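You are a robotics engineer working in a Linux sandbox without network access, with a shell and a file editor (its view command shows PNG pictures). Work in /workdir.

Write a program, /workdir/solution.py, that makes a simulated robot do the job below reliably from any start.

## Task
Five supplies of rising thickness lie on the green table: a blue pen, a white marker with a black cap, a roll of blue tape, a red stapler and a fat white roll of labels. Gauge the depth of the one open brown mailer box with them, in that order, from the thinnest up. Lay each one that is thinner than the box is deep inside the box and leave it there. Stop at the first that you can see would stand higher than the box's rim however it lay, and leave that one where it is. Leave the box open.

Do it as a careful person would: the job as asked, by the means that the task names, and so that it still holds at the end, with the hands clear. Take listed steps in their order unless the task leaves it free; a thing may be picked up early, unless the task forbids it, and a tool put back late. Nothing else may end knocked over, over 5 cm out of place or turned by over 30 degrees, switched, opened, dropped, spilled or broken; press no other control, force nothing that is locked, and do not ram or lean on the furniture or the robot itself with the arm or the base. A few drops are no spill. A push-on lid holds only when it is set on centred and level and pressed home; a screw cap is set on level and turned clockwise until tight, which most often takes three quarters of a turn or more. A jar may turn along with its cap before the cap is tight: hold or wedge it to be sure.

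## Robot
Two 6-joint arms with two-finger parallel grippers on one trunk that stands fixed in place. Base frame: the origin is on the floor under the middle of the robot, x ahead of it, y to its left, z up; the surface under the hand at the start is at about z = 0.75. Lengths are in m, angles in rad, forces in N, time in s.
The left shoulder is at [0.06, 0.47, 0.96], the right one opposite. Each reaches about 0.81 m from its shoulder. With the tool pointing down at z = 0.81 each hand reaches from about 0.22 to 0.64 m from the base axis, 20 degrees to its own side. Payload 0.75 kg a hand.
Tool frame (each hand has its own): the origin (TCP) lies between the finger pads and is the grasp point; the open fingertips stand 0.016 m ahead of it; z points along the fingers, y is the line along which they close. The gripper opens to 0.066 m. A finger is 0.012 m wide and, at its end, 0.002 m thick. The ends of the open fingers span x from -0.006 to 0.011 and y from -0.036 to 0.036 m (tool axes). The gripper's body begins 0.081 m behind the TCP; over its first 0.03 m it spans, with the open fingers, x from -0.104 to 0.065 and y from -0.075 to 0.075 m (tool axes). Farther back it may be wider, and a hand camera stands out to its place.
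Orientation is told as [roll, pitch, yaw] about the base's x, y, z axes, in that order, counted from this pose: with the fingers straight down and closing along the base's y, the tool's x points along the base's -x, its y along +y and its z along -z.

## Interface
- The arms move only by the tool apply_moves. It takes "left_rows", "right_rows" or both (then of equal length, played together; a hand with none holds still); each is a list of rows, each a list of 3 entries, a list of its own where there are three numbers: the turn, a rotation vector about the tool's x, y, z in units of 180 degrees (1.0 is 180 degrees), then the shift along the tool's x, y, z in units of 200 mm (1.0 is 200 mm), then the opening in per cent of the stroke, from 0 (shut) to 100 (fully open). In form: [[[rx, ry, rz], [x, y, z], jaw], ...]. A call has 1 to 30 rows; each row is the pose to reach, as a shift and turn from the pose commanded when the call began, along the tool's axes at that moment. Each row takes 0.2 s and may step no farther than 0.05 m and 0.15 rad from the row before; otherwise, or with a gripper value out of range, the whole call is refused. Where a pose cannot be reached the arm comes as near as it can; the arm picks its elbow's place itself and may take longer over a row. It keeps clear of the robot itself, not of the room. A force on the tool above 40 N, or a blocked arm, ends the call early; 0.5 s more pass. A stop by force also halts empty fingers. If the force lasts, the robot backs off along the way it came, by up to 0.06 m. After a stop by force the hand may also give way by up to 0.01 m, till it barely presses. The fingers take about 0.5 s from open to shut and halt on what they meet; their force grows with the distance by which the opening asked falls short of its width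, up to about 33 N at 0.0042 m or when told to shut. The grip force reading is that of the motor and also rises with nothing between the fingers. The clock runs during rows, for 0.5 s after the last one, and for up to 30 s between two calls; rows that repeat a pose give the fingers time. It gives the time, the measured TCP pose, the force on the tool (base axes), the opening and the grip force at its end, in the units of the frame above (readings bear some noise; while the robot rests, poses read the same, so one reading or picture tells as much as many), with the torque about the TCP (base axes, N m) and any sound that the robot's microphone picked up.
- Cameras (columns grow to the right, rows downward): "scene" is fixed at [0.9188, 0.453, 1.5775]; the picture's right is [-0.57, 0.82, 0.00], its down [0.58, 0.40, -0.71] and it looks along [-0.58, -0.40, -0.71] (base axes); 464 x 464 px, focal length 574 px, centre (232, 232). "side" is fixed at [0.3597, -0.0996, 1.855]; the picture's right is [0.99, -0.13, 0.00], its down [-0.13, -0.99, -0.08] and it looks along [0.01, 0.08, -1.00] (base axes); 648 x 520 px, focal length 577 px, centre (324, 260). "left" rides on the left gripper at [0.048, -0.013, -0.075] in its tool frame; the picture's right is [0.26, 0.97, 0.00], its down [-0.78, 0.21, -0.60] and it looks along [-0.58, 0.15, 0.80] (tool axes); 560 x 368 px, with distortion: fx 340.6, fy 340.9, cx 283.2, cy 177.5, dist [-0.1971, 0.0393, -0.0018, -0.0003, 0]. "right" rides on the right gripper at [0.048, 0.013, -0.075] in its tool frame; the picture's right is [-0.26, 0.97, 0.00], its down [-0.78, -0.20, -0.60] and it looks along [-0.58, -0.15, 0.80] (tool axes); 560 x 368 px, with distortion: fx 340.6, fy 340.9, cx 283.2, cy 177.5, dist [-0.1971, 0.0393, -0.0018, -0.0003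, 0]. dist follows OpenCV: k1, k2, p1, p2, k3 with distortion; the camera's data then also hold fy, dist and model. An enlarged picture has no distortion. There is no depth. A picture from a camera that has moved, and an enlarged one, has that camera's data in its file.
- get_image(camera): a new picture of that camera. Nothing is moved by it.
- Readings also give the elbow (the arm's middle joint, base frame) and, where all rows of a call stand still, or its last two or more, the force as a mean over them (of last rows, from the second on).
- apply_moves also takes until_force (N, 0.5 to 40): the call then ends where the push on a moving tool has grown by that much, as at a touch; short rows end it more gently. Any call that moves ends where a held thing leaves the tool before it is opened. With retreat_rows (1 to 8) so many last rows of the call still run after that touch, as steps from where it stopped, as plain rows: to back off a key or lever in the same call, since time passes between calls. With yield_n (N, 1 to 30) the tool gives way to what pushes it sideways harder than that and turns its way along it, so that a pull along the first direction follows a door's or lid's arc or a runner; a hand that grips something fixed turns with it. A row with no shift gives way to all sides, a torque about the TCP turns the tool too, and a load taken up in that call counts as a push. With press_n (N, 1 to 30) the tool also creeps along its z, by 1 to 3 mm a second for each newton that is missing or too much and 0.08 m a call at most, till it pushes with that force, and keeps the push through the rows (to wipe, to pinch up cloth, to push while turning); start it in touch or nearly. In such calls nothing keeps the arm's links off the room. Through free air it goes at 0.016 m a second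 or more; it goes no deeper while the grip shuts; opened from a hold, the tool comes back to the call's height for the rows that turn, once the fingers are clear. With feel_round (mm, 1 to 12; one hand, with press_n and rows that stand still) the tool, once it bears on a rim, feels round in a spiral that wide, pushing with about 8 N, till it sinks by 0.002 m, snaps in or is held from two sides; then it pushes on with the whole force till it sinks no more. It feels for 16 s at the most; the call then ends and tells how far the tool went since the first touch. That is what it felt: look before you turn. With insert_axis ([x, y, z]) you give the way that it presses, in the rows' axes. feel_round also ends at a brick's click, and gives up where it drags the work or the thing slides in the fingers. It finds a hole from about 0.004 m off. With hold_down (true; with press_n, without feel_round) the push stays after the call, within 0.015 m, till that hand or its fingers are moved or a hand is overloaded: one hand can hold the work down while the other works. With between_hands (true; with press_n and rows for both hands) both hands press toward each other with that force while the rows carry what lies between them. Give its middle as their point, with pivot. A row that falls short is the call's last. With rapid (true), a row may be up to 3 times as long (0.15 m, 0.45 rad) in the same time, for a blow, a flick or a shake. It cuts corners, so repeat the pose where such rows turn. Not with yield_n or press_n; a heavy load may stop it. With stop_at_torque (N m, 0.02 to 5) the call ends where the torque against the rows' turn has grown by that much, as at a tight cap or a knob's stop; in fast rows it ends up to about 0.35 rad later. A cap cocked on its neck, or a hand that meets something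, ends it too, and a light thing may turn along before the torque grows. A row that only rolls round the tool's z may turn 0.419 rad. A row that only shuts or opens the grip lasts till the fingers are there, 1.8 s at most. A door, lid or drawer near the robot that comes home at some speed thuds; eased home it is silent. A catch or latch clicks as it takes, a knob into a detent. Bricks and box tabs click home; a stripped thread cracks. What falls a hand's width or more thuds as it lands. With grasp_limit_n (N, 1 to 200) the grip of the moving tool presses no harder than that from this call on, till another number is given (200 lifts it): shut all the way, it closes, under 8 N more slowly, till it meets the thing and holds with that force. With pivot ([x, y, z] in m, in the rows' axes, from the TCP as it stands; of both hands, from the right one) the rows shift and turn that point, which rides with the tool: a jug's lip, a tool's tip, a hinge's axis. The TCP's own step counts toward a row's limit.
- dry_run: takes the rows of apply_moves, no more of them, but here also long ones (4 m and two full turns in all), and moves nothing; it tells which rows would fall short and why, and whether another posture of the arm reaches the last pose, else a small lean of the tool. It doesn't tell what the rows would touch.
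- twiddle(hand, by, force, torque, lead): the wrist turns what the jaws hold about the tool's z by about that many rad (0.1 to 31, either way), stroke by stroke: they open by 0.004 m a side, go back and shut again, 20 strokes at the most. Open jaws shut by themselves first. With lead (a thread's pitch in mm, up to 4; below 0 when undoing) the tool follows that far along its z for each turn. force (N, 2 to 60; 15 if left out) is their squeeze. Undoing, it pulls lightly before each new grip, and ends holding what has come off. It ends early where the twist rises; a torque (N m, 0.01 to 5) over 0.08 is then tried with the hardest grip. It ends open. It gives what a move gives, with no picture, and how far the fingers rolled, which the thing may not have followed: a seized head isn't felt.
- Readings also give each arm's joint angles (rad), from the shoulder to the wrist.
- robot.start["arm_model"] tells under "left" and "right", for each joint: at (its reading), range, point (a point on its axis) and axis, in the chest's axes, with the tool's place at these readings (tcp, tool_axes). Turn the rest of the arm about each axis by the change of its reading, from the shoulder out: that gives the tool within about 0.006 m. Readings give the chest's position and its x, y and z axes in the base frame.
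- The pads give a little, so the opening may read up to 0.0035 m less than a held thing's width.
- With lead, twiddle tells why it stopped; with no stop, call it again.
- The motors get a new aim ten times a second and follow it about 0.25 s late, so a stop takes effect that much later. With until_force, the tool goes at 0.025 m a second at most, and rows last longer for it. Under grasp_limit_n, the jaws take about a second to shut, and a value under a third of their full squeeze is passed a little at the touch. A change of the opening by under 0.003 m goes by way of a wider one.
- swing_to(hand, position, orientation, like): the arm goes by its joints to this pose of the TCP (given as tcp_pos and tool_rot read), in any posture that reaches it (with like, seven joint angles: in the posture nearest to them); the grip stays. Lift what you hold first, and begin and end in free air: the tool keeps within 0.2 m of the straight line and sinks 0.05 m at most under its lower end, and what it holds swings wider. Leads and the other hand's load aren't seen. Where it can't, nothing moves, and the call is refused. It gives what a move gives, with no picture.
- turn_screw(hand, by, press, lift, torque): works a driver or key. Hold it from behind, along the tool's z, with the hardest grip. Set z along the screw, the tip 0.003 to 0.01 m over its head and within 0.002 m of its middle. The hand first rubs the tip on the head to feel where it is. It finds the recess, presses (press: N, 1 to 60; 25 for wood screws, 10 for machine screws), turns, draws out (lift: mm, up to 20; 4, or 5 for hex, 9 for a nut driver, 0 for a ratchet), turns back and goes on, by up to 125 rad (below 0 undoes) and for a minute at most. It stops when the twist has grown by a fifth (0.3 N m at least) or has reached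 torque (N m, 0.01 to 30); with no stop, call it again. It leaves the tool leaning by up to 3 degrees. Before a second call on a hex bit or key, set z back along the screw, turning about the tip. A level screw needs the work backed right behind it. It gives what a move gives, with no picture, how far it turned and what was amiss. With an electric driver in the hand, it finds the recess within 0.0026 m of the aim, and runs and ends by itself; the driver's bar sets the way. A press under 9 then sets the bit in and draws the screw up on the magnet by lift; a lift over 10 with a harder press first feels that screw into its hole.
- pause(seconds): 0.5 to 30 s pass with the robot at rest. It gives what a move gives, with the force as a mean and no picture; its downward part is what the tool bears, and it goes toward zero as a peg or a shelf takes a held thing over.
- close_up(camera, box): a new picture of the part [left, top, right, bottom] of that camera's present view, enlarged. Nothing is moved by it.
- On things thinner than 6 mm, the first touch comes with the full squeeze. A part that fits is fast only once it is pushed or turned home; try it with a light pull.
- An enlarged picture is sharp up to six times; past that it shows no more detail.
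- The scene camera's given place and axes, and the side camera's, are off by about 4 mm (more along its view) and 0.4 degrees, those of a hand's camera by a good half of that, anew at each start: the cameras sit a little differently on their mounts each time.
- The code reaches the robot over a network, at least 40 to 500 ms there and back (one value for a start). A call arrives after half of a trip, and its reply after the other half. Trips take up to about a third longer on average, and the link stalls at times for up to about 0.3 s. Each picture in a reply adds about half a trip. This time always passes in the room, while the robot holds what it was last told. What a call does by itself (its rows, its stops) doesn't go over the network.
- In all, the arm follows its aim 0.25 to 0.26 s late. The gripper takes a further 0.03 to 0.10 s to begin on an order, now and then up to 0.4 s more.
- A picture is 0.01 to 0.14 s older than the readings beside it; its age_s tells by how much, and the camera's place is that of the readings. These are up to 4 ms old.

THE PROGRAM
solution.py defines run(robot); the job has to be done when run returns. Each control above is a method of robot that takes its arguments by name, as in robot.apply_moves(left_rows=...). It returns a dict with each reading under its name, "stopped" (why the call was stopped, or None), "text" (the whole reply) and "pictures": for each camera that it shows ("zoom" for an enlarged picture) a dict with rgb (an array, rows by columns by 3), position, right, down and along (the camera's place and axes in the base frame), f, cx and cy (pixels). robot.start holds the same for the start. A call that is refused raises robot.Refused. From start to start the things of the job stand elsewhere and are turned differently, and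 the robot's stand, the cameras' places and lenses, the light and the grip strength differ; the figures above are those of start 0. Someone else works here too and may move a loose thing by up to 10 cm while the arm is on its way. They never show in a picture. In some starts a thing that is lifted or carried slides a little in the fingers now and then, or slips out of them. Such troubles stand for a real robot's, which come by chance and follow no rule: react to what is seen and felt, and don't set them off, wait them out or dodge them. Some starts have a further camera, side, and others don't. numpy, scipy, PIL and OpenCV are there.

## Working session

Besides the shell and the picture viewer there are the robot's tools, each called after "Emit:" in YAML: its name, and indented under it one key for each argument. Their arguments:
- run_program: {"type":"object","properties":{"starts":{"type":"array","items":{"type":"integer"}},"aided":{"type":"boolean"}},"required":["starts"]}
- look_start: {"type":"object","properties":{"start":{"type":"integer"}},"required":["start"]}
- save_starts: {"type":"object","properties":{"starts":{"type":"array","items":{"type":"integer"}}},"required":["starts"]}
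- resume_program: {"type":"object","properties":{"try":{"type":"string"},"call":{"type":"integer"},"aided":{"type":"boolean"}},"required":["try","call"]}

Start 0 reads:
t: 0.0
left_tcp_pos: [0.3301, 0.1272, 1.0139]
left_tool_rot: [0.009, 0.009, 0.0]
left_contact_force: [0.5, 0.0, -0.3]
left_torque: [0.04, 0.02, 0.01]
left_gripper_width: 0.0659
left_gripper_force: 0.0
left_joint angles: [0.902, 0.276, 0.0, 1.356, 0.003, 1.52, 0.901]
left_elbow: [0.1472, 0.3594, 1.2324]
right_tcp_pos: [0.3818, -0.1697, 0.9848]
right_tool_rot: [-0.008, 0.011, 0.002]
right_contact_force: [0.6, -0.3, -0.6]
right_torque: [0.05, -0.03, -0.02]
right_gripper_width: 0.0658
right_gripper_force: 0.0
right_joint angles: [0.75, 0.304, 0.0, 1.415, 0.0, 1.438, 0.747]
right_elbow: [0.1666, -0.3704, 1.2303]
chest position: [0.0001, 0.0, 0.9601]
chest axes: [[1.0, -0.0002, 0.0], [0.0002, 1.0, 0.0], [0.0, 0.0, 1.0]]
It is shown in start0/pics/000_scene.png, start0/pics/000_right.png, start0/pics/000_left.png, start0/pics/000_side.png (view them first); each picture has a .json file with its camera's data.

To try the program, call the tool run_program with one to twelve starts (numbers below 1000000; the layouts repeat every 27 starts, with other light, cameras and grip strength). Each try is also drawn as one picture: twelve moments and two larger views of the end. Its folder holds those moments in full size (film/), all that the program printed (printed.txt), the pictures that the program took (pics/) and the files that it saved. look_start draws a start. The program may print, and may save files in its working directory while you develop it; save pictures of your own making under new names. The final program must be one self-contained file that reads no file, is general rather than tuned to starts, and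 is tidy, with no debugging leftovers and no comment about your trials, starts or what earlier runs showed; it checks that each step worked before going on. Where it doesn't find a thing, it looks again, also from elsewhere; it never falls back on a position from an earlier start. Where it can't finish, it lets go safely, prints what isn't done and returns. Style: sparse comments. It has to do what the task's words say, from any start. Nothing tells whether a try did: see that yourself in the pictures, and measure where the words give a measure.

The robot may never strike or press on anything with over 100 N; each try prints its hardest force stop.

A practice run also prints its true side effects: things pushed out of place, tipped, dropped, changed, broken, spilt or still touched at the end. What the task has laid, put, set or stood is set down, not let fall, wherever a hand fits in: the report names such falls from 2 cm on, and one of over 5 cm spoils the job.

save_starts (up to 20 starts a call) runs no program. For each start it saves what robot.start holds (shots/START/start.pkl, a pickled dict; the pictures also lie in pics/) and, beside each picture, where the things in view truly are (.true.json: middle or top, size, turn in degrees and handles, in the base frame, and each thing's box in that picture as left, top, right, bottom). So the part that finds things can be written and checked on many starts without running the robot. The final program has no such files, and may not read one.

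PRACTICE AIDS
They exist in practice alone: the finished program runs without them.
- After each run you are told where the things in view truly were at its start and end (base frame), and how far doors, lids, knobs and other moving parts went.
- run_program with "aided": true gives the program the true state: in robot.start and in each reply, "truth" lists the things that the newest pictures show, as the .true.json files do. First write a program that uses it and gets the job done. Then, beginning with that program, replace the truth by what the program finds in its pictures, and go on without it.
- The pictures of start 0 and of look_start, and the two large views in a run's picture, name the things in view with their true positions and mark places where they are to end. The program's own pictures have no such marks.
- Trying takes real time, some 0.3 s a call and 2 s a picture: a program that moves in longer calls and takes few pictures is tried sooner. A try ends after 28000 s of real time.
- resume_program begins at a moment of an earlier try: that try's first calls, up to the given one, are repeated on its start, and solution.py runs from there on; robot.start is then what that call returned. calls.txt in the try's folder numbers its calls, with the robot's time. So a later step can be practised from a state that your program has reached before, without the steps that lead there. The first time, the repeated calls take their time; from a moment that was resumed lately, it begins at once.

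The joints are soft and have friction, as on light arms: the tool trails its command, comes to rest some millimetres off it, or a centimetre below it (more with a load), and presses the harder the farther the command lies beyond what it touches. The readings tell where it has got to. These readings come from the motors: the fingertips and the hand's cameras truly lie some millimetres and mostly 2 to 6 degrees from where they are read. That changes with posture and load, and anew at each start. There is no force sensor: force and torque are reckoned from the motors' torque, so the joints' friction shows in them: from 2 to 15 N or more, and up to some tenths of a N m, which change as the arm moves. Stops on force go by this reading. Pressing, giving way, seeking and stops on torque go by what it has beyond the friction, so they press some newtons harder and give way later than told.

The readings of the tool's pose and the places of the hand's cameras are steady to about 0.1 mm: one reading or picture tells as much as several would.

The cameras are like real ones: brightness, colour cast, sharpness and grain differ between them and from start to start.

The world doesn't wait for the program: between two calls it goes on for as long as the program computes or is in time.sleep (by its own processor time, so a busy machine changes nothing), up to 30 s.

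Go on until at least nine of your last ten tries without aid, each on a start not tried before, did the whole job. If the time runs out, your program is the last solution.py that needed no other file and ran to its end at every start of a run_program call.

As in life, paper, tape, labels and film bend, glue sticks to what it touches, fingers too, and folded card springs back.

```bash
cd /workdir; ls -laR . | head -50; cat start0/pics/*.json; nproc; free -g; python3 -c "import cv2, scipy, numpy; print(cv2.__version__, scipy.__version__, numpy.__version__)"; pip list 2>/dev/null
```

```text
.:
total 16
drwxr-xr-x  4 agent agent 4096 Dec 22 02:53 .
drwxr-xr-x 22 root  root  4096 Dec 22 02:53 ..
drwxr-xr-x  2 agent agent 4096 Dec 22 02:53 pics
drwxr-xr-x  3 agent agent 4096 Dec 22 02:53 start0

./pics:
total 8
drwxr-xr-x 2 agent agent 4096 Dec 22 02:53 .
drwxr-xr-x 4 agent agent 4096 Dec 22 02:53 ..

./start0:
total 12
drwxr-xr-x 3 agent agent 4096 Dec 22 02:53 .
drwxr-xr-x 4 agent agent 4096 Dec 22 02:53 ..
drwxr-xr-x 2 agent agent 4096 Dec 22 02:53 pics

./start0/pics:
total 1340
drwxr-xr-x 2 agent agent   4096 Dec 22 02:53 .
drwxr-xr-x 3 agent agent   4096 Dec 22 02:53 ..
-rw-r--r-- 1 agent agent    278 Jan  1  1970 000_left.json
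-rw-r--r-- 1 agent agent 267450 Jan  1  1970 000_left.png
-rw-r--r-- 1 agent agent    281 Jan  1  1970 000_right.json
-rw-r--r-- 1 agent agent 279975 Jan  1  1970 000_right.png
-rw-r--r-- 1 agent agent    197 Jan  1  1970 000_scene.json
-rw-r--r-- 1 agent agent 317531 Jan  1  1970 000_scene.png
-rw-r--r-- 1 agent agent    197 Jan  1  1970 000_side.json
-rw-r--r-- 1 agent agent 472473 Jan  1  1970 000_side.png
{"position": [0.2831, 0.1141, 1.0895], "right": [-0.2561, 0.9666, 0.0104], "down": [0.7806, 0.2005, 0.5921], "along": [0.5703, 0.1596, -0.8059], "f": 340.6, "cx": 283.2, "cy": 177.5, "fy": 340.9, "dist": [-0.1971, 0.0393, -0.0018, -0.0003, 0], "model": "radial", "age_s": 0.033}{"position": [0.3356, -0.1564, 1.0603], "right": [0.2533, 0.9673, -0.0105], "down": [0.7818, -0.1983, 0.5912], "along": [0.5698, -0.1579, -0.8064], "f": 340.6, "cx": 283.2, "cy": 177.5, "fy": 340.9, "dist": [-0.1971, 0.0393, -0.0018, -0.0003, 0], "model": "radial", "age_s": 0.035}{"position": [0.9188, 0.453, 1.5775], "right": [-0.5675, 0.8234, 0.0], "down": [0.5829, 0.4017, -0.7063], "along": [-0.5816, -0.4008, -0.7079], "f": 573.9, "cx": 232.0, "cy": 232.0, "age_s": 0.066}{"position": [0.3597, -0.0996, 1.855], "right": [0.9919, -0.1269, 0.0], "down": [-0.1265, -0.9889, -0.078], "along": [0.0099, 0.0774, -0.9969], "f": 577.1, "cx": 324.0, "cy": 260.0, "age_s": 0.049}2
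               total        used        free      shared  buff/cache   available
Mem:               3           0           3           0           0           3
Swap:              0           0           0
4.12.0 1.16.1 2.3.5
```

View /workdir/start0/pics/000_scene.png

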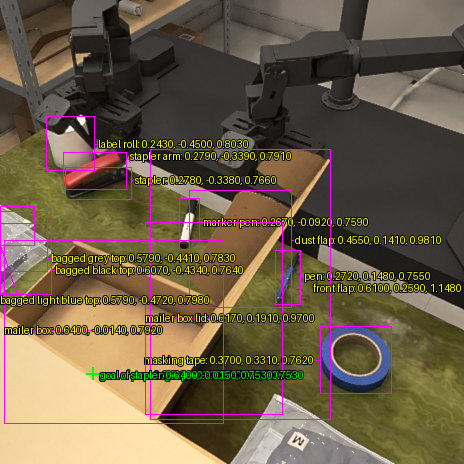

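View /workdir/start0/pics/000_side.png

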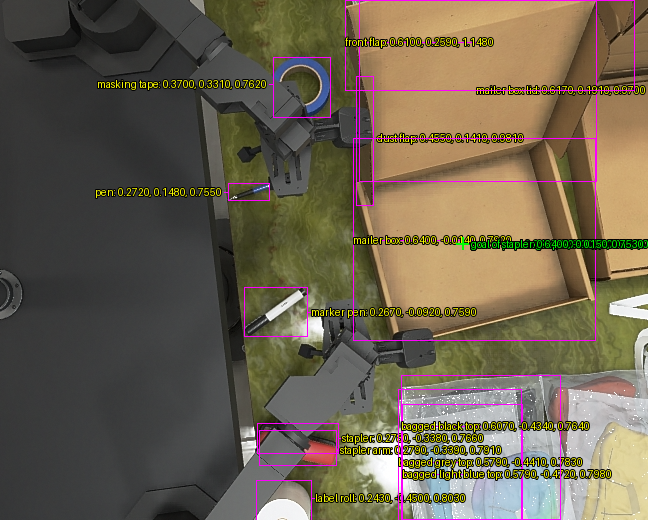

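View /workdir/start0/pics/000_left.png

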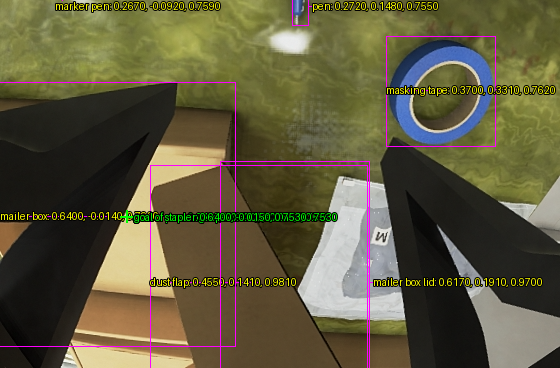

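View /workdir/start0/pics/000_right.png

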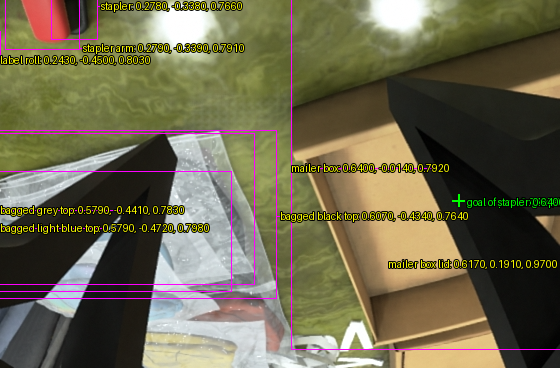

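Emit:
save_starts:
  starts: [0,1,2,3,4,5,6,7,8,9,10,11,12,13,14,15,16,17,18,19]

```text
shots/0: start.pkl, pics/000_scene.true.json, pics/000_right.true.json, pics/000_left.true.json, pics/000_side.true.json
shots/1: start.pkl, pics/000_scene.true.json, pics/000_right.true.json, pics/000_left.true.json, pics/000_side.true.json
shots/2: start.pkl, pics/000_scene.true.json, pics/000_right.true.json, pics/000_left.true.json, pics/000_side.true.json
shots/3: start.pkl, pics/000_scene.true.json, pics/000_right.true.json, pics/000_left.true.json, pics/000_side.true.json
shots/4: start.pkl, pics/000_scene.true.json, pics/000_right.true.json, pics/000_left.true.json, pics/000_side.true.json
shots/5: start.pkl, pics/000_scene.true.json, pics/000_right.true.json, pics/000_left.true.json, pics/000_side.true.json
shots/6: start.pkl, pics/000_scene.true.json, pics/000_right.true.json, pics/000_left.true.json, pics/000_side.true.json
shots/7: start.pkl, pics/000_scene.true.json, pics/000_right.true.json, pics/000_left.true.json, pics/000_side.true.json
shots/8: start.pkl, pics/000_scene.true.json, pics/000_right.true.json, pics/000_left.true.json, pics/000_side.true.json
shots/9: start.pkl, pics/000_scene.true.json, pics/000_right.true.json, pics/000_left.true.json, pics/000_side.true.json
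shots/10: start.pkl, pics/000_scene.true.json, pics/000_right.true.json, pics/000_left.true.json, pics/000_side.true.json
start 11: the simulator could not run this start; take another
shots/12: start.pkl, pics/000_scene.true.json, pics/000_right.true.json, pics/000_left.true.json, pics/000_side.true.json
shots/13: start.pkl, pics/000_scene.true.json, pics/000_right.true.json, pics/000_left.true.json, pics/000_side.true.json
shots/14: start.pkl, pics/000_scene.true.json, pics/000_right.true.json, pics/000_left.true.json, pics/000_side.true.json
shots/15: start.pkl, pics/000_scene.true.json, pics/000_right.true.json, pics/000_left.true.json, pics/000_side.true.json
shots/16: start.pkl, pics/000_scene.true.json, pics/000_right.true.json, pics/000_left.true.json, pics/000_side.true.json
shots/17: start.pkl, pics/000_scene.true.json, pics/000_right.true.json, pics/000_left.true.json, pics/000_side.true.json
shots/18: start.pkl, pics/000_scene.true.json, pics/000_right.true.json, pics/000_left.true.json, pics/000_side.true.json
shots/19: start.pkl, pics/000_scene.true.json, pics/000_right.true.json, pics/000_left.true.json, pics/000_side.true.json
```

Emit:
save_starts:
  starts: [20,21,22,23,24,25,26,27,28,29,30,31,32,33,34,35,36,37,38,39]

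```text
shots/20: start.pkl, pics/000_scene.true.json, pics/000_right.true.json, pics/000_left.true.json, pics/000_side.true.json
shots/21: start.pkl, pics/000_scene.true.json, pics/000_right.true.json, pics/000_left.true.json, pics/000_side.true.json
shots/22: start.pkl, pics/000_scene.true.json, pics/000_right.true.json, pics/000_left.true.json, pics/000_side.true.json
shots/23: start.pkl, pics/000_scene.true.json, pics/000_right.true.json, pics/000_left.true.json, pics/000_side.true.json
shots/24: start.pkl, pics/000_scene.true.json, pics/000_right.true.json, pics/000_left.true.json, pics/000_side.true.json
shots/25: start.pkl, pics/000_scene.true.json, pics/000_right.true.json, pics/000_left.true.json, pics/000_side.true.json
shots/26: start.pkl, pics/000_scene.true.json, pics/000_right.true.json, pics/000_left.true.json, pics/000_side.true.json
shots/27: start.pkl, pics/000_scene.true.json, pics/000_right.true.json, pics/000_left.true.json, pics/000_side.true.json
shots/28: start.pkl, pics/000_scene.true.json, pics/000_right.true.json, pics/000_left.true.json, pics/000_side.true.json
shots/29: start.pkl, pics/000_scene.true.json, pics/000_right.true.json, pics/000_left.true.json, pics/000_side.true.json
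shots/30: start.pkl, pics/000_scene.true.json, pics/000_right.true.json, pics/000_left.true.json, pics/000_side.true.json
shots/31: start.pkl, pics/000_scene.true.json, pics/000_right.true.json, pics/000_left.true.json, pics/000_side.true.json
shots/32: start.pkl, pics/000_scene.true.json, pics/000_right.true.json, pics/000_left.true.json, pics/000_side.true.json
shots/33: start.pkl, pics/000_scene.true.json, pics/000_right.true.json, pics/000_left.true.json, pics/000_side.true.json
start 34: the simulator could not run this start; take another
shots/35: start.pkl, pics/000_scene.true.json, pics/000_right.true.json, pics/000_left.true.json, pics/000_side.true.json
shots/36: start.pkl, pics/000_scene.true.json, pics/000_right.true.json, pics/000_left.true.json, pics/000_side.true.json
shots/37: start.pkl, pics/000_scene.true.json, pics/000_right.true.json, pics/000_left.true.json, pics/000_side.true.json
start 38: the simulator could not run this start; take another
shots/39: start.pkl, pics/000_scene.true.json, pics/000_right.true.json, pics/000_left.true.json, pics/000_side.true.json
```

```bash
cd /workdir; ls shots/0 shots/0/pics; cat shots/0/pics/000_scene.true.json; echo; python3 -c "
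import pickle
d=pickle.load(open('shots/0/start.pkl','rb'))
for k,v in d.items():
    if k=='pictures':
        for c,p in v.items(): print(c,{a:(b.shape if a=='rgb' else b) for a,b in p.items()})
    else: print(k,repr(v))
"
```

```text
shots/0:
pics
start.pkl

shots/0/pics:
000_left.json
000_left.png
000_left.true.json
000_right.json
000_right.png
000_right.true.json
000_scene.json
000_scene.png
000_scene.true.json
000_side.json
000_side.png
000_side.true.json
{"time_s": 0.0, "things": [{"name": "pen", "centre": [0.272, 0.148, 0.755], "size": [0.142, 0.012, 0.01], "yaw": -168.0, "tilt": 0, "foot_top_z": [0.75, 0.76], "box": [275, 250, 300, 304]}, {"name": "mailer box", "top": [0.64, -0.015, 0.753], "size": [0.324, 0.281], "yaw": 6.0}, {"name": "marker pen", "centre": [0.267, -0.092, 0.759], "size": [0.135, 0.02, 0.018], "yaw": -151.0, "tilt": 0, "foot_top_z": [0.75, 0.768], "box": [179, 198, 199, 249]}, {"name": "masking tape", "centre": [0.37, 0.331, 0.762], "size": [0.112, 0.112, 0.025], "yaw": 164.0, "tilt": 0, "foot_top_z": [0.75, 0.775], "box": [320, 326, 391, 393]}, {"name": "stapler", "centre": [0.278, -0.338, 0.766], "size": [0.15, 0.038, 0.032], "yaw": -23.0, "tilt": 0, "foot_top_z": [0.75, 0.782], "box": [65, 167, 131, 199]}, {"name": "dust flap", "centre": [0.455, 0.141, 0.981], "handles": [[0.458, 0.114, 0.996]], "moves": "turns", "axis": [0.04, -0.37, -0.93], "pivot": [0.451, 0.173, 0.972], "now": 0.0, "shut_open": [0.0, 60.0], "box": [189, 190, 291, 307]}, {"name": "stapler arm", "centre": [0.279, -0.339, 0.791], "handles": [[0.241, -0.323, 0.806]], "moves": "turns", "axis": [-0.38, -0.92, 0.0], "pivot": [0.332, -0.361, 0.774], "now": -0.0, "shut_open": [0.0, 9.0], "box": [63, 152, 126, 189]}, {"name": "mailer box lid", "centre": [0.617, 0.191, 0.97], "handles":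 [[0.611, 0.247, 1.109]], "moves": "turns", "axis": [-0.99, -0.11, 0.0], "pivot": [0.623, 0.135, 0.832], "now": 112.2, "shut_open": [0.0, 112.0], "box": [145, 222, 282, 414]}, {"name": "front flap", "centre": [0.61, 0.259, 1.148], "handles": [[0.608, 0.277, 1.182]], "moves": "turns", "axis": [-0.99, -0.11, 0.0], "pivot": [0.611, 0.248, 1.112], "now": 90.0, "shut_open": [0.0, 90.0], "box": [150, 149, 330, 419]}, {"name": "label roll", "centre": [0.243, -0.45, 0.803], "size": [0.09, 0.09, 0.106], "yaw": -90.0, "tilt": 0, "foot_top_z": [0.75, 0.856], "box": [46, 116, 94, 170]}, {"name": "mailer box", "centre": [0.64, -0.014, 0.792], "size": [0.36, 0.303, 0.084], "yaw": 6.0, "tilt": 0, "foot_top_z": [0.75, 0.834], "box": [4, 240, 223, 423]}, {"name": "bagged grey top", "centre": [0.579, -0.441, 0.783], "size": [0.31, 0.218, 0.037], "yaw": -91.0, "tilt": 1, "foot_top_z": [0.762, 0.803], "box": [0, 211, 47, 271]}, {"name": "bagged light blue top", "centre": [0.579, -0.472, 0.798], "size": [0.316, 0.207, 0.059], "yaw": -88.0, "tilt": 1, "foot_top_z": [0.764, 0.832], "box": [0, 206, 34, 245]}, {"name": "bagged black top", "centre": [0.607, -0.434, 0.764], "size": [0.338, 0.262, 0.029], "yaw": -92.0, "tilt": 0, "foot_top_z": [0.75, 0.779], "box": [0, 223, 51, 294]}]}
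stopped None
text 't: 0.0\nleft_tcp_pos: [0.3301, 0.1272, 1.0139]\nleft_tool_rot: [0.009, 0.009, 0.0]\nleft_contact_force: [0.5, 0.0, -0.3]\nleft_torque: [0.04, 0.02, 0.01]\nleft_gripper_width: 0.0659\nleft_gripper_force: 0.0\nleft_joint angles: [0.902, 0.276, 0.0, 1.356, 0.003, 1.52, 0.901]\nleft_elbow: [0.1472, 0.3594, 1.2324]\nright_tcp_pos: [0.3818, -0.1697, 0.9848]\nright_tool_rot: [-0.008, 0.011, 0.002]\nright_contact_force: [0.6, -0.3, -0.6]\nright_torque: [0.05, -0.03, -0.02]\nright_gripper_width: 0.0658\nright_gripper_force: 0.0\nright_joint angles: [0.75, 0.304, 0.0, 1.415, 0.0, 1.438, 0.747]\nright_elbow: [0.1666, -0.3704, 1.2303]\nchest position: [0.0001, 0.0, 0.9601]\nchest axes: [[1.0, -0.0002, 0.0], [0.0002, 1.0, 0.0], [0.0, 0.0, 1.0]]'
t 0.0
left_tcp_pos [0.3301, 0.1272, 1.0139]
left_tool_rot [0.009, 0.009, 0.0]
left_contact_force [0.5, 0.0, -0.3]
left_torque [0.04, 0.02, 0.01]
left_gripper_width 0.0659
left_gripper_force 0.0
left_joint angles [0.902, 0.276, 0.0, 1.356, 0.003, 1.52, 0.901]
left_elbow [0.1472, 0.3594, 1.2324]
right_tcp_pos [0.3818, -0.1697, 0.9848]
right_tool_rot [-0.008, 0.011, 0.002]
right_contact_force [0.6, -0.3, -0.6]
right_torque [0.05, -0.03, -0.02]
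right_gripper_width 0.0658
right_gripper_force 0.0
right_joint angles [0.75, 0.304, 0.0, 1.415, 0.0, 1.438, 0.747]
right_elbow [0.1666, -0.3704, 1.2303]
chest position [0.0001, 0.0, 0.9601]
chest axes [[1.0, -0.0002, 0.0], [0.0002, 1.0, 0.0], [0.0, 0.0, 1.0]]
scene {'position': array([0.9188, 0.453 , 1.5775]), 'right': array([-0.5675,  0.8234,  0.    ]), 'down': array([ 0.5829,  0.4017, -0.7063]), 'along': array([-0.5816, -0.4008, -0.7079]), 'f': 573.9, 'cx': 232.0, 'cy': 232.0, 'age_s': 0.066, 'rgb': (464, 464, 3)}
right {'position': array([ 0.3356, -0.1564,  1.0603]), 'right': array([ 0.2533,  0.9673, -0.0105]), 'down': array([ 0.7818, -0.1983,  0.5912]), 'along': array([ 0.5698, -0.1579, -0.8064]), 'f': 340.6, 'cx': 283.2, 'cy': 177.5, 'fy': 340.9, 'dist': array([-0.1971,  0.0393, -0.0018, -0.0003,  0.    ]), 'model': 'radial', 'age_s': 0.035, 'rgb': (368, 560, 3)}
left {'position': array([0.2831, 0.1141, 1.0895]), 'right': array([-0.2561,  0.9666,  0.0104]), 'down': array([0.7806, 0.2005, 0.5921]), 'along': array([ 0.5703,  0.1596, -0.8059]), 'f': 340.6, 'cx': 283.2, 'cy': 177.5, 'fy': 340.9, 'dist': array([-0.1971,  0.0393, -0.0018, -0.0003,  0.    ]), 'model': 'radial', 'age_s': 0.033, 'rgb': (368, 560, 3)}
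side {'position': array([ 0.3597, -0.0996,  1.855 ]), 'right': array([ 0.9919, -0.1269,  0.    ]), 'down': array([-0.1265, -0.9889, -0.078 ]), 'along': array([ 0.0099,  0.0774, -0.9969]), 'f': 577.1, 'cx': 324.0, 'cy': 260.0, 'age_s': 0.049, 'rgb': (520, 648, 3)}
arm_model {'left': {'at': [0.90216, 0.27663, 0.0, 1.35647, 0.00262, 1.52071, 0.90094], 'range': [[-3.05433, 3.05433], [-1.81514, 1.22173], [0.0, 0.0], [0.03491, 3.10669], [-3.05433, 3.05433], [-1.8326, 2.19911], [-3.05433, 3.05433]], 'point': [[0.06, 0.47, -0.048], [0.06, 0.47, 0.0], [0.06, 0.47, 0.0], [0.1463, 0.3608, 0.2723], [0.27, 0.2041, 0.2599], [0.3319, 0.1258, 0.2537], [0.3309, 0.1266, 0.1489]], 'axis': [[0.0, 0.0, -1.0], [0.7847, 0.6199, 0.0], [0.0, 0.0, 0.0], [0.7847, 0.6199, 0.0], [-0.6187, 0.7832, 0.0622], [0.7846, 0.62, -0.0026], [0.0096, -0.0079, 0.9999]], 'slides': [False, False, False, False, False, False, False], 'tcp': [0.3301, 0.1274, 0.0539], 'tool_axes': [[-1.0, 0.0004, 0.0088], [0.0004, 1.0, 0.0079], [-0.0088, 0.0079, -0.9999]]}, 'right': {'at': [0.75084, 0.30299, 0.0, 1.41511, 0.00017, 1.43745, 0.74752], 'range': [[-3.05433, 3.05433], [-1.81514, 1.22173], [0.0, 0.0], [0.03491, 3.10669], [-3.05433, 3.05433], [-1.8326, 2.19911], [-3.05433, 3.05433]], 'point': [[0.06, -0.47, -0.0481], [0.06, -0.47, 0.0], [0.06, -0.47, 0.0], [0.167, -0.3701, 0.2686], [0.3116, -0.2352, 0.2392], [0.384, -0.1677, 0.2245], [0.3829, -0.1687, 0.1197]], 'axis': [[0.0, 0.0, 1.0], [-0.6823, 0.7311, 0.0], [0.0, 0.0, 0.0], [-0.6823, 0.7311, 0.0], [0.7232, 0.6749, -0.1469], [-0.6822, 0.7311, 0.0002], [-0.0105, -0.0095, -0.9999]], 'slides': [False, False, False, False, False, False, False], 'tcp': [0.3819, -0.1696, 0.0248], 'tool_axes': [[-1.0, -0.0025, 0.0097], [-0.0026, 1.0, -0.0094], [-0.0097, -0.0095, -0.9999]]}}
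```

```bash
cd /workdir; cat > tab.py <<'E'
import json,glob,pickle,os,sys
def truth(s):
    T={}
    for f in glob.glob(f'shots/{s}/pics/*.true.json'):
        for t in json.load(open(f))['things']:
            k=t['name']+('_top' if 'top' in t else '')
            T[k]=t
    return T
if __name__=='__main__':
  for s in sorted(int(x) for x in os.listdir('shots')):
    if not os.path.exists(f'shots/{s}/start.pkl'): continue
    T=truth(s); d=pickle.load(open(f'shots/{s}/start.pkl','rb'))
    print('==',s,list(d['pictures']), d['pictures']['scene']['position'], d['pictures']['scene']['f'],d['left_tcp_pos'],d['right_tcp_pos'],d['chest position'])
    for k in ['mailer box','mailer box_top','mailer box lid','pen','marker pen','masking tape','stapler','stapler arm','label roll']:
        t=T.get(k)
        if t: print('   ',k,t.get('centre',t.get('top')),t.get('size'),t.get('yaw'),t.get('foot_top_z'),t.get('now',''), t.get('handles',''))
        else: print('   ',k,None)
    print('    other',[k for k in T if k not in ['mailer box','mailer box_top','mailer box lid','pen','marker pen','masking tape','stapler','stapler arm','label roll']])
E
python3 tab.py | head -170
```

```text
== 0 ['scene', 'right', 'left', 'side'] [0.9188 0.453  1.5775] 573.9 [0.3301, 0.1272, 1.0139] [0.3818, -0.1697, 0.9848] [0.0001, 0.0, 0.9601]
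    mailer box [0.64, -0.014, 0.792] [0.36, 0.303, 0.084] 6.0 [0.75, 0.834]  
    mailer box_top [0.64, -0.015, 0.753] [0.324, 0.281] 6.0 None  
    mailer box lid [0.617, 0.191, 0.97] None None None 112.2 [[0.611, 0.247, 1.109]]
    pen [0.272, 0.148, 0.755] [0.142, 0.012, 0.01] -168.0 [0.75, 0.76]  
    marker pen [0.267, -0.092, 0.759] [0.135, 0.02, 0.018] -151.0 [0.75, 0.768]  
    masking tape [0.37, 0.331, 0.762] [0.112, 0.112, 0.025] 164.0 [0.75, 0.775]  
    stapler [0.278, -0.338, 0.766] [0.15, 0.038, 0.032] -23.0 [0.75, 0.782]  
    stapler arm [0.279, -0.339, 0.791] None None None -0.0 [[0.241, -0.323, 0.806]]
    label roll [0.243, -0.45, 0.803] [0.09, 0.09, 0.106] -90.0 [0.75, 0.856]  
    other ['dust flap', 'front flap', 'bagged grey top', 'bagged light blue top', 'bagged black top']
== 1 ['scene', 'right', 'left', 'side'] [0.6727 0.4159 1.6576] 428.3 [0.3396, 0.1004, 0.9841] [0.3688, -0.1969, 1.0283] [-0.0, 0.0, 0.9599]
    mailer box [0.633, -0.057, 0.792] [0.36, 0.303, 0.084] -178.0 [0.75, 0.834]  
    mailer box_top [0.633, -0.056, 0.753] [0.324, 0.281] -178.0 None  
    mailer box lid [0.639, -0.263, 0.97] None None None 112.2 [[0.641, -0.32, 1.109]]
    pen [0.285, 0.078, 0.755] [0.142, 0.012, 0.01] -77.0 [0.75, 0.76]  
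    marker pen [0.33, -0.141, 0.759] [0.135, 0.02, 0.018] -107.0 [0.75, 0.768]  
    masking tape [0.245, 0.222, 0.762] [0.112, 0.112, 0.025] 3.0 [0.75, 0.775]  
    stapler [0.36, -0.356, 0.766] [0.15, 0.038, 0.032] -50.0 [0.75, 0.782]  
    stapler arm [0.361, -0.357, 0.791] None None None -0.0 [[0.334, -0.325, 0.806]]
    label roll [0.245, -0.55, 0.803] [0.09, 0.09, 0.106] -90.0 [0.75, 0.856]  
    other ['dust flap', 'front flap', 'bagged navy top']
== 2 ['scene', 'right', 'left', 'side'] [0.8312 0.4845 1.6204] 454.6 [0.2633, 0.1224, 1.0944] [0.3272, -0.1358, 1.049] [0.0001, 0.0001, 0.9601]
    mailer box None
    mailer box_top [0.647, 0.04, 0.753] [0.324, 0.281] -177.0 None  
    mailer box lid [0.657, -0.167, 0.97] None None None 112.2 [[0.66, -0.224, 1.109]]
    pen [0.287, 0.113, 0.755] [0.142, 0.012, 0.01] 132.0 [0.75, 0.76]  
    marker pen [0.378, -0.029, 0.759] [0.135, 0.02, 0.018] 71.0 [0.75, 0.768]  
    masking tape [0.345, 0.346, 0.762] [0.112, 0.112, 0.025] 124.0 [0.75, 0.775]  
    stapler [0.362, -0.303, 0.766] [0.15, 0.038, 0.032] 165.0 [0.75, 0.782]  
    stapler arm [0.361, -0.303, 0.791] None None None -0.0 [[0.401, -0.313, 0.806]]
    label roll [0.273, -0.45, 0.803] [0.09, 0.09, 0.106] -90.0 [0.75, 0.856]  
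    other ['dust flap', 'front flap']
== 3 ['scene', 'right', 'left', 'side'] [0.4323 0.6984 1.6014] 499.9 [0.2545, 0.1402, 1.0537] [0.2762, -0.0879, 0.9846] [-0.0, 0.0001, 0.9603]
    mailer box [0.669, -0.006, 0.792] [0.36, 0.303, 0.084] 89.0 [0.75, 0.834]  
    mailer box_top [0.67, -0.006, 0.753] [0.324, 0.281] 89.0 None  
    mailer box lid [0.463, -0.001, 0.97] None None None 112.2 [[0.406, 0.0, 1.109]]
    pen [0.329, 0.115, 0.755] [0.142, 0.012, 0.01] -45.0 [0.75, 0.76]  
    marker pen [0.408, -0.096, 0.759] [0.135, 0.02, 0.018] 179.0 [0.75, 0.768]  
    masking tape [0.37, 0.3, 0.762] [0.112, 0.112, 0.025] 114.0 [0.75, 0.775]  
    stapler [0.304, -0.224, 0.766] [0.15, 0.038, 0.032] -15.0 [0.75, 0.782]  
    stapler arm [0.305, -0.224, 0.791] None None None -0.0 [[0.265, -0.214, 0.806]]
    label roll [0.37, -0.369, 0.803] [0.09, 0.09, 0.106] -90.0 [0.75, 0.856]  
    other ['front flap', 'dust flap']
== 4 ['scene', 'right', 'left', 'side'] [0.8325 0.4991 1.6002] 480.6 [0.3821, 0.2982, 1.0612] [0.2833, -0.0617, 1.0633] [0.0, 0.0001, 0.9601]
    mailer box [0.662, 0.121, 0.792] [0.36, 0.303, 0.084] -176.0 [0.75, 0.834]  
    mailer box_top [0.662, 0.122, 0.753] [0.324, 0.281] -176.0 None  
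    mailer box lid [0.676, -0.085, 0.97] None None None 112.2 [[0.679, -0.142, 1.109]]
    pen [0.334, 0.108, 0.755] [0.142, 0.012, 0.01] -26.0 [0.75, 0.76]  
    marker pen [0.282, -0.042, 0.759] [0.135, 0.02, 0.018] 149.0 [0.75, 0.768]  
    masking tape [0.306, 0.3, 0.762] [0.112, 0.112, 0.025] 111.0 [0.75, 0.775]  
    stapler [0.297, -0.21, 0.766] [0.15, 0.038, 0.032] -156.0 [0.75, 0.782]  
    stapler arm [0.296, -0.211, 0.791] None None None -0.0 [[0.334, -0.194, 0.806]]
    label roll [0.356, -0.35, 0.803] [0.09, 0.09, 0.106] -90.0 [0.75, 0.856]  
    other ['dust flap', 'front flap', 'bagged navy top']
== 5 ['scene', 'right', 'left', 'side'] [ 0.8397 -0.5006  1.5879] 483.7 [0.3091, 0.1733, 1.0919] [0.3157, -0.1606, 1.0743] [0.0001, -0.0003, 0.9601]
    mailer box None
    mailer box_top [0.637, 0.051, 0.753] [0.324, 0.281] -119.0 None  
    mailer box lid None
    pen [0.309, 0.099, 0.755] [0.142, 0.012, 0.01] 63.0 [0.75, 0.76]  
    marker pen [0.322, -0.153, 0.759] [0.135, 0.02, 0.018] -42.0 [0.75, 0.768]  
    masking tape [0.32, 0.279, 0.762] [0.112, 0.112, 0.025] -126.0 [0.75, 0.775]  
    stapler [0.403, -0.289, 0.766] [0.15, 0.038, 0.032] 172.0 [0.75, 0.782]  
    stapler arm [0.402, -0.289, 0.791] None None None -0.0 [[0.443, -0.295, 0.806]]
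    label roll [0.302, -0.4, 0.803] [0.09, 0.09, 0.106] -90.0 [0.75, 0.856]  
    other ['dust flap']
== 6 ['scene', 'right', 'left', 'side'] [ 0.3661 -1.0574  1.5727] 619.2 [0.2697, 0.1075, 1.1135] [0.261, -0.1262, 1.0939] [-0.0, -0.0, 0.9599]
    mailer box None
    mailer box_top [0.6, -0.036, 0.753] [0.324, 0.281] -1.0 None  
    mailer box lid [0.605, 0.171, 0.97] None None None 112.2 [[0.606, 0.228, 1.109]]
    pen [0.302, 0.006, 0.755] [0.142, 0.012, 0.01] 104.0 [0.75, 0.76]  
    marker pen [0.277, -0.154, 0.759] [0.135, 0.02, 0.018] -180.0 [0.75, 0.768]  
    masking tape [0.381, 0.314, 0.762] [0.112, 0.112, 0.025] -148.0 [0.75, 0.775]  
    stapler [0.371, -0.307, 0.766] [0.15, 0.038, 0.032] -156.0 [0.75, 0.782]  
    stapler arm [0.37, -0.308, 0.791] None None None -0.0 [[0.407, -0.291, 0.806]]
    label roll [0.368, -0.45, 0.803] [0.09, 0.09, 0.106] -90.0 [0.75, 0.856]  
    other ['dust flap', 'front flap']
== 7 ['scene', 'right', 'left', 'side'] [ 0.565  -0.766   1.4143] 380.2 [0.2681, 0.1102, 1.0982] [0.3236, -0.1436, 1.049] [-0.0001, 0.0001, 0.9602]
    mailer box [0.602, 0.0, 0.792] [0.36, 0.303, 0.084] 5.0 [0.75, 0.834]  
    mailer box_top [0.602, -0.001, 0.753] [0.324, 0.281] 5.0 None  
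    mailer box lid [0.583, 0.206, 0.97] None None None 112.2 [[0.578, 0.262, 1.109]]
    pen [0.321, 0.098, 0.755] [0.142, 0.012, 0.01] 159.0 [0.75, 0.76]  
    marker pen [0.268, -0.102, 0.759] [0.135, 0.02, 0.018] -116.0 [0.75, 0.768]  
    masking tape [0.27, 0.258, 0.762] [0.112, 0.112, 0.025] 17.0 [0.75, 0.775]  
    stapler [0.259, -0.26, 0.766] [0.15, 0.038, 0.032] 132.0 [0.75, 0.782]  
    stapler arm [0.258, -0.259, 0.791] None None None -0.0 [[0.286, -0.29, 0.806]]
    label roll [0.32, -0.42, 0.803] [0.09, 0.09, 0.106] -90.0 [0.75, 0.856]  
    other ['dust flap', 'front flap']
== 8 ['scene', 'right', 'left', 'side'] [ 0.7275 -0.6516  1.4716] 447.7 [0.3131, 0.1661, 1.0909] [0.3376, -0.1051, 0.9848] [0.0, -0.0, 0.9599]
    mailer box [0.599, -0.015, 0.792] [0.36, 0.303, 0.084] 0.0 [0.75, 0.834]  
    mailer box_top [0.599, -0.016, 0.753] [0.324, 0.281] 0.0 None  
    mailer box lid [0.599, 0.191, 0.97] None None None 112.2 [[0.599, 0.248, 1.109]]
    pen [0.278, 0.147, 0.755] [0.142, 0.012, 0.01] -21.0 [0.75, 0.76]  
    marker pen [0.337, -0.067, 0.759] [0.135, 0.02, 0.018] -84.0 [0.75, 0.768]  
    masking tape [0.331, 0.318, 0.762] [0.112, 0.112, 0.025] 39.0 [0.75, 0.775]  
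    stapler [0.296, -0.245, 0.766] [0.15, 0.038, 0.032] -148.0 [0.75, 0.782]  
    stapler arm [0.295, -0.246, 0.791] None None None -0.0 [[0.33, -0.224, 0.806]]
    label roll [0.269, -0.45, 0.803] [0.09, 0.09, 0.106] -90.0 [0.75, 0.856]  
    other ['dust flap', 'front flap']
== 9 ['scene', 'right', 'left', 'side'] [0.3798 0.5825 1.6829] 478.3 [0.2611, 0.1253, 0.9854] [0.314, -0.1648, 1.0928] [0.0, -0.0, 0.96]
    mailer box None
    mailer box_top [0.685, -0.004, 0.753] [0.324, 0.281] 95.0 None  
    mailer box lid [0.473, -0.024, 0.968] None None None 114.4 [[0.411, -0.03, 1.105]]
    pen [0.313, 0.076, 0.755] [0.142, 0.012, 0.01] 15.0 [0.75, 0.76]  
    marker pen [0.406, -0.085, 0.759] [0.135, 0.02, 0.018] 168.0 [0.75, 0.768]  
    masking tape [0.297, 0.353, 0.762] [0.112, 0.112, 0.025] -91.0 [0.75, 0.775]  
    stapler [0.247, -0.288, 0.766] [0.15, 0.038, 0.032] -47.0 [0.75, 0.782]  
    stapler arm [0.248, -0.289, 0.791] None None None -0.0 [[0.22, -0.259, 0.806]]
    label roll [0.353, -0.45, 0.803] [0.09, 0.09, 0.106] -90.0 [0.75, 0.856]  
    other ['front flap', 'dust flap']
== 10 ['scene', 'right', 'left', 'side'] [0.8093 0.4487 1.6132] 432.1 [0.3466, 0.0737, 1.026] [0.4503, -0.3438, 1.0088] [-0.0001, 0.0001, 0.9601]
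    mailer box [0.666, -0.145, 0.792] [0.36, 0.303, 0.084] -94.0 [0.75, 0.834]  
    mailer box_top [0.665, -0.145, 0.753] [0.324, 0.281] -94.0 None  
    mailer box lid None
    pen [0.355, -0.025, 0.755] [0.142, 0.012, 0.01] -79.0 [0.75, 0.76]  
    marker pen [0.295, -0.197, 0.759] [0.135, 0.02, 0.018] 32.0 [0.75, 0.768]  
    masking tape [0.426, 0.233, 0.762] [0.112, 0.112, 0.025] 108.0 [0.75, 0.775]  
    stapler [0.306, -0.371, 0.766] [0.15, 0.038, 0.032] 115.0 [0.75, 0.782]  
    stapler arm [0.305, -0.37, 0.791] None None None -0.0 [[0.323, -0.407, 0.806]]
    label roll [0.284, -0.6, 0.803] [0.09, 0.09, 0.106] -90.0 [0.75, 0.856]  
    other ['dust flap', 'bagged grey top', 'bagged light blue top', 'bagged black top', 'bagged rainbow top']
== 12 ['scene', 'right', 'left', 'side'] [ 0.9924 -0.167   1.6726] 436.5 [0.2713, 0.1035, 1.0687] [0.331, -0.1246, 0.9847] [-0.0001, -0.0, 0.9602]
    mailer box [0.598, 0.002, 0.792] [0.36, 0.303, 0.084] -124.0 [0.75, 0.834]  
    mailer box_top [0.597, 0.003, 0.753] [0.324, 0.281] -124.0 None  
    mailer box lid [0.77, -0.112, 0.97] None None None 112.2 [[0.817, -0.144, 1.109]]
    pen [0.268, 0.098, 0.755] [0.142, 0.012, 0.01] -133.0 [0.75, 0.76]  
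    marker pen [0.284, -0.059, 0.759] [0.135, 0.02, 0.018] -158.0 [0.75, 0.768]  
    masking tape [0.313, 0.33, 0.762] [0.112, 0.112, 0.025] -163.0 [0.75, 0.775]  
    stapler [0.28, -0.199, 0.766] [0.15, 0.038, 0.032] 107.0 [0.75, 0.782]  
    stapler arm [0.28, -0.198, 0.791] None None None -0.0 [[0.292, -0.237, 0.806]]
    label roll [0.233, -0.45, 0.803] [0.09, 0.09, 0.106] -90.0 [0.75, 0.856]  
    other ['dust flap', 'bagged grey top']
== 13 ['scene', 'right', 'left', 'side'] [1.0684 0.6304 1.8127] 637.4 [0.3714, 0.1921, 1.0079] [0.3226, -0.1463, 1.0356] [-0.0, -0.0001, 0.96]
    mailer box [0.551, -0.018, 0.792] [0.36, 0.303, 0.084] -84.0 [0.75, 0.834]  
    mailer box_top [0.55, -0.018, 0.753] [0.324, 0.281] -84.0 None  
    mailer box lid [0.756, 0.002, 0.97] None None None 112.2 [[0.813, 0.007, 1.109]]
    pen [0.34, 0.0, 0.755] [0.142, 0.012, 0.01] -96.0 [0.75, 0.76]  
    marker pen [0.244, -0.05, 0.759] [0.135, 0.02, 0.018] -117.0 [0.75, 0.768]  
    masking tape [0.366, 0.359, 0.762] [0.112, 0.112, 0.025] -55.0 [0.75, 0.775]  
    stapler [0.257, -0.278, 0.766] [0.15, 0.038, 0.032] 161.0 [0.75, 0.782]  
    stapler arm [0.256, -0.278, 0.791] None None None -0.0 [[0.295, -0.291, 0.806]]
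    label roll [0.271, -0.45, 0.803] [0.09, 0.09, 0.106] -90.0 [0.75, 0.856]  
    other ['dust flap', 'bagged navy top']
== 14 ['scene', 'right', 'left', 'side'] [0.6865 1.2583 2.0925] 637.4 [0.3625, 0.2085, 1.0224] [0.2723, -0.1008, 1.0674] [0.0001, 0.0001, 0.9601]
    mailer box [0.623, 0.058, 0.792] [0.36, 0.303, 0.084] 163.0 [0.75, 0.834]  
    mailer box_top [0.623, 0.059, 0.753] [0.324, 0.281] 163.0 None  
    mailer box lid [0.562, -0.141, 0.97] None None None 112.7 [[0.545, -0.196, 1.108]]
    pen [0.325, 0.082, 0.755] [0.142, 0.012, 0.01] 130.0 [0.75, 0.76]  
    marker pen [0.279, -0.075, 0.759] [0.135, 0.02, 0.018] -31.0 [0.75, 0.768]  
    masking tape [0.289, 0.373, 0.762] [0.112, 0.112, 0.025] 21.0 [0.75, 0.775]  
    stapler [0.374, -0.289, 0.766] [0.15, 0.038, 0.032] 167.0 [0.75, 0.782]  
    stapler arm [0.373, -0.289, 0.791] None None None -0.0 [[0.413, -0.298, 0.806]]
    label roll [0.32, -0.399, 0.803] [0.09, 0.09, 0.106] -90.0 [0.75, 0.856]  
    other ['dust flap', 'front flap']
== 15 ['scene', 'right', 'left', 'side'] [0.6465 0.6678 1.48  ] 502.2 [0.3343, 0.1168, 0.9847] [0.3631, -0.208, 1.0528] [0.0001, 0.0001, 0.9599]
    mailer box [0.541, -0.078, 0.792] [0.36, 0.303, 0.084] -90.0 [0.75, 0.834]  
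    mailer box_top [0.54, -0.078, 0.753] [0.324, 0.281] -90.0 None  
    mailer box lid [0.747, -0.076, 0.97] None None None 112.2 [[0.804, -0.076, 1.109]]
    pen [0.308, 0.038, 0.755] [0.142, 0.012, 0.01] 130.0 [0.75, 0.76]  
    marker pen [0.3, -0.155, 0.759] [0.135, 0.02, 0.018] 179.0 [0.75, 0.768]  
    masking tape [0.454, 0.336, 0.762] [0.112, 0.112, 0.025] 74.0 [0.75, 0.775]  
    stapler [0.422, -0.341, 0.766] [0.15, 0.038, 0.032] 147.0 [0.75, 0.782]  
    stapler arm [0.421, -0.34, 0.791] None None None -0.0 [[0.455, -0.363, 0.806]]
    label roll [0.325, -0.5, 0.803] [0.09, 0.09, 0.106] -90.0 [0.75, 0.856]  
    other ['dust flap']
== 16 ['scene', 'right', 'left', 'side'] [ 1.0405 -0.3923  1.889 ] 614.6 [0.3921, 0.2514, 1.0231] [0.3439, -0.0829, 1.0104] [0.0, -0.0001, 0.9601]
    mailer box [0.563, 0.02, 0.792] [0.36, 0.303, 0.084] 176.0 [0.75, 0.834]  
    mailer box_top [0.563, 0.021, 0.753] [0.324, 0.281] 176.0 None  
    mailer box lid [0.549, -0.186, 0.97] None None None 112.2 [[0.546, -0.242, 1.109]]
    pen [0.292, 0.249, 0.755] [0.142, 0.012, 0.01] 20.0 [0.75, 0.76]  Traceback (most recent call last):
  File "/workdir/tab.py", line 16, in <module>
    if t: print('   ',k,t.get('centre',t.get('top')),t.get('size'),t.get('yaw'),t.get('foot_top_z'),t.get('now',''), t.get('handles',''))
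          ~~~~~^^^^^^^^^^^^^^^^^^^^^^^^^^^^^^^^^^^^^^^^^^^^^^^^^^^^^^^^^^^^^^^^^^^^^^^^^^^^^^^^^^^^^^^^^^^^^^^^^^^^^^^^^^^^^^^^^^^^^^^^^^
BrokenPipeError: [Errno 32] Broken pipe
```

```bash
cd /workdir; mkdir -p v; cat > mont.py <<'E'
import cv2,numpy as np,sys,os
cam=sys.argv[1]; ss=[int(x) for x in sys.argv[3:]]
ims=[]
for s in ss:
    f=f'shots/{s}/pics/000_{cam}.png'
    if not os.path.exists(f): continue
    im=cv2.imread(f); cv2.putText(im,str(s),(5,25),0,0.9,(0,255,255),2); ims.append(im)
h=max(i.shape[0] for i in ims); w=max(i.shape[1] for i in ims)
n=4 if cam=='scene' else 3
M=np.zeros((h*((len(ims)+n-1)//n),w*n,3),np.uint8)
for i,im in enumerate(ims): M[i//n*h:i//n*h+im.shape[0],i%n*w:i%n*w+im.shape[1]]=im
cv2.imwrite(sys.argv[2],M)
E
python3 mont.py scene v/m1.png 0 1 2 3 4 5 6 7 8 9 10 12; python3 mont.py side v/m2.png 0 1 2 3 4 5 6 7 8
```

```text
(no output)
```

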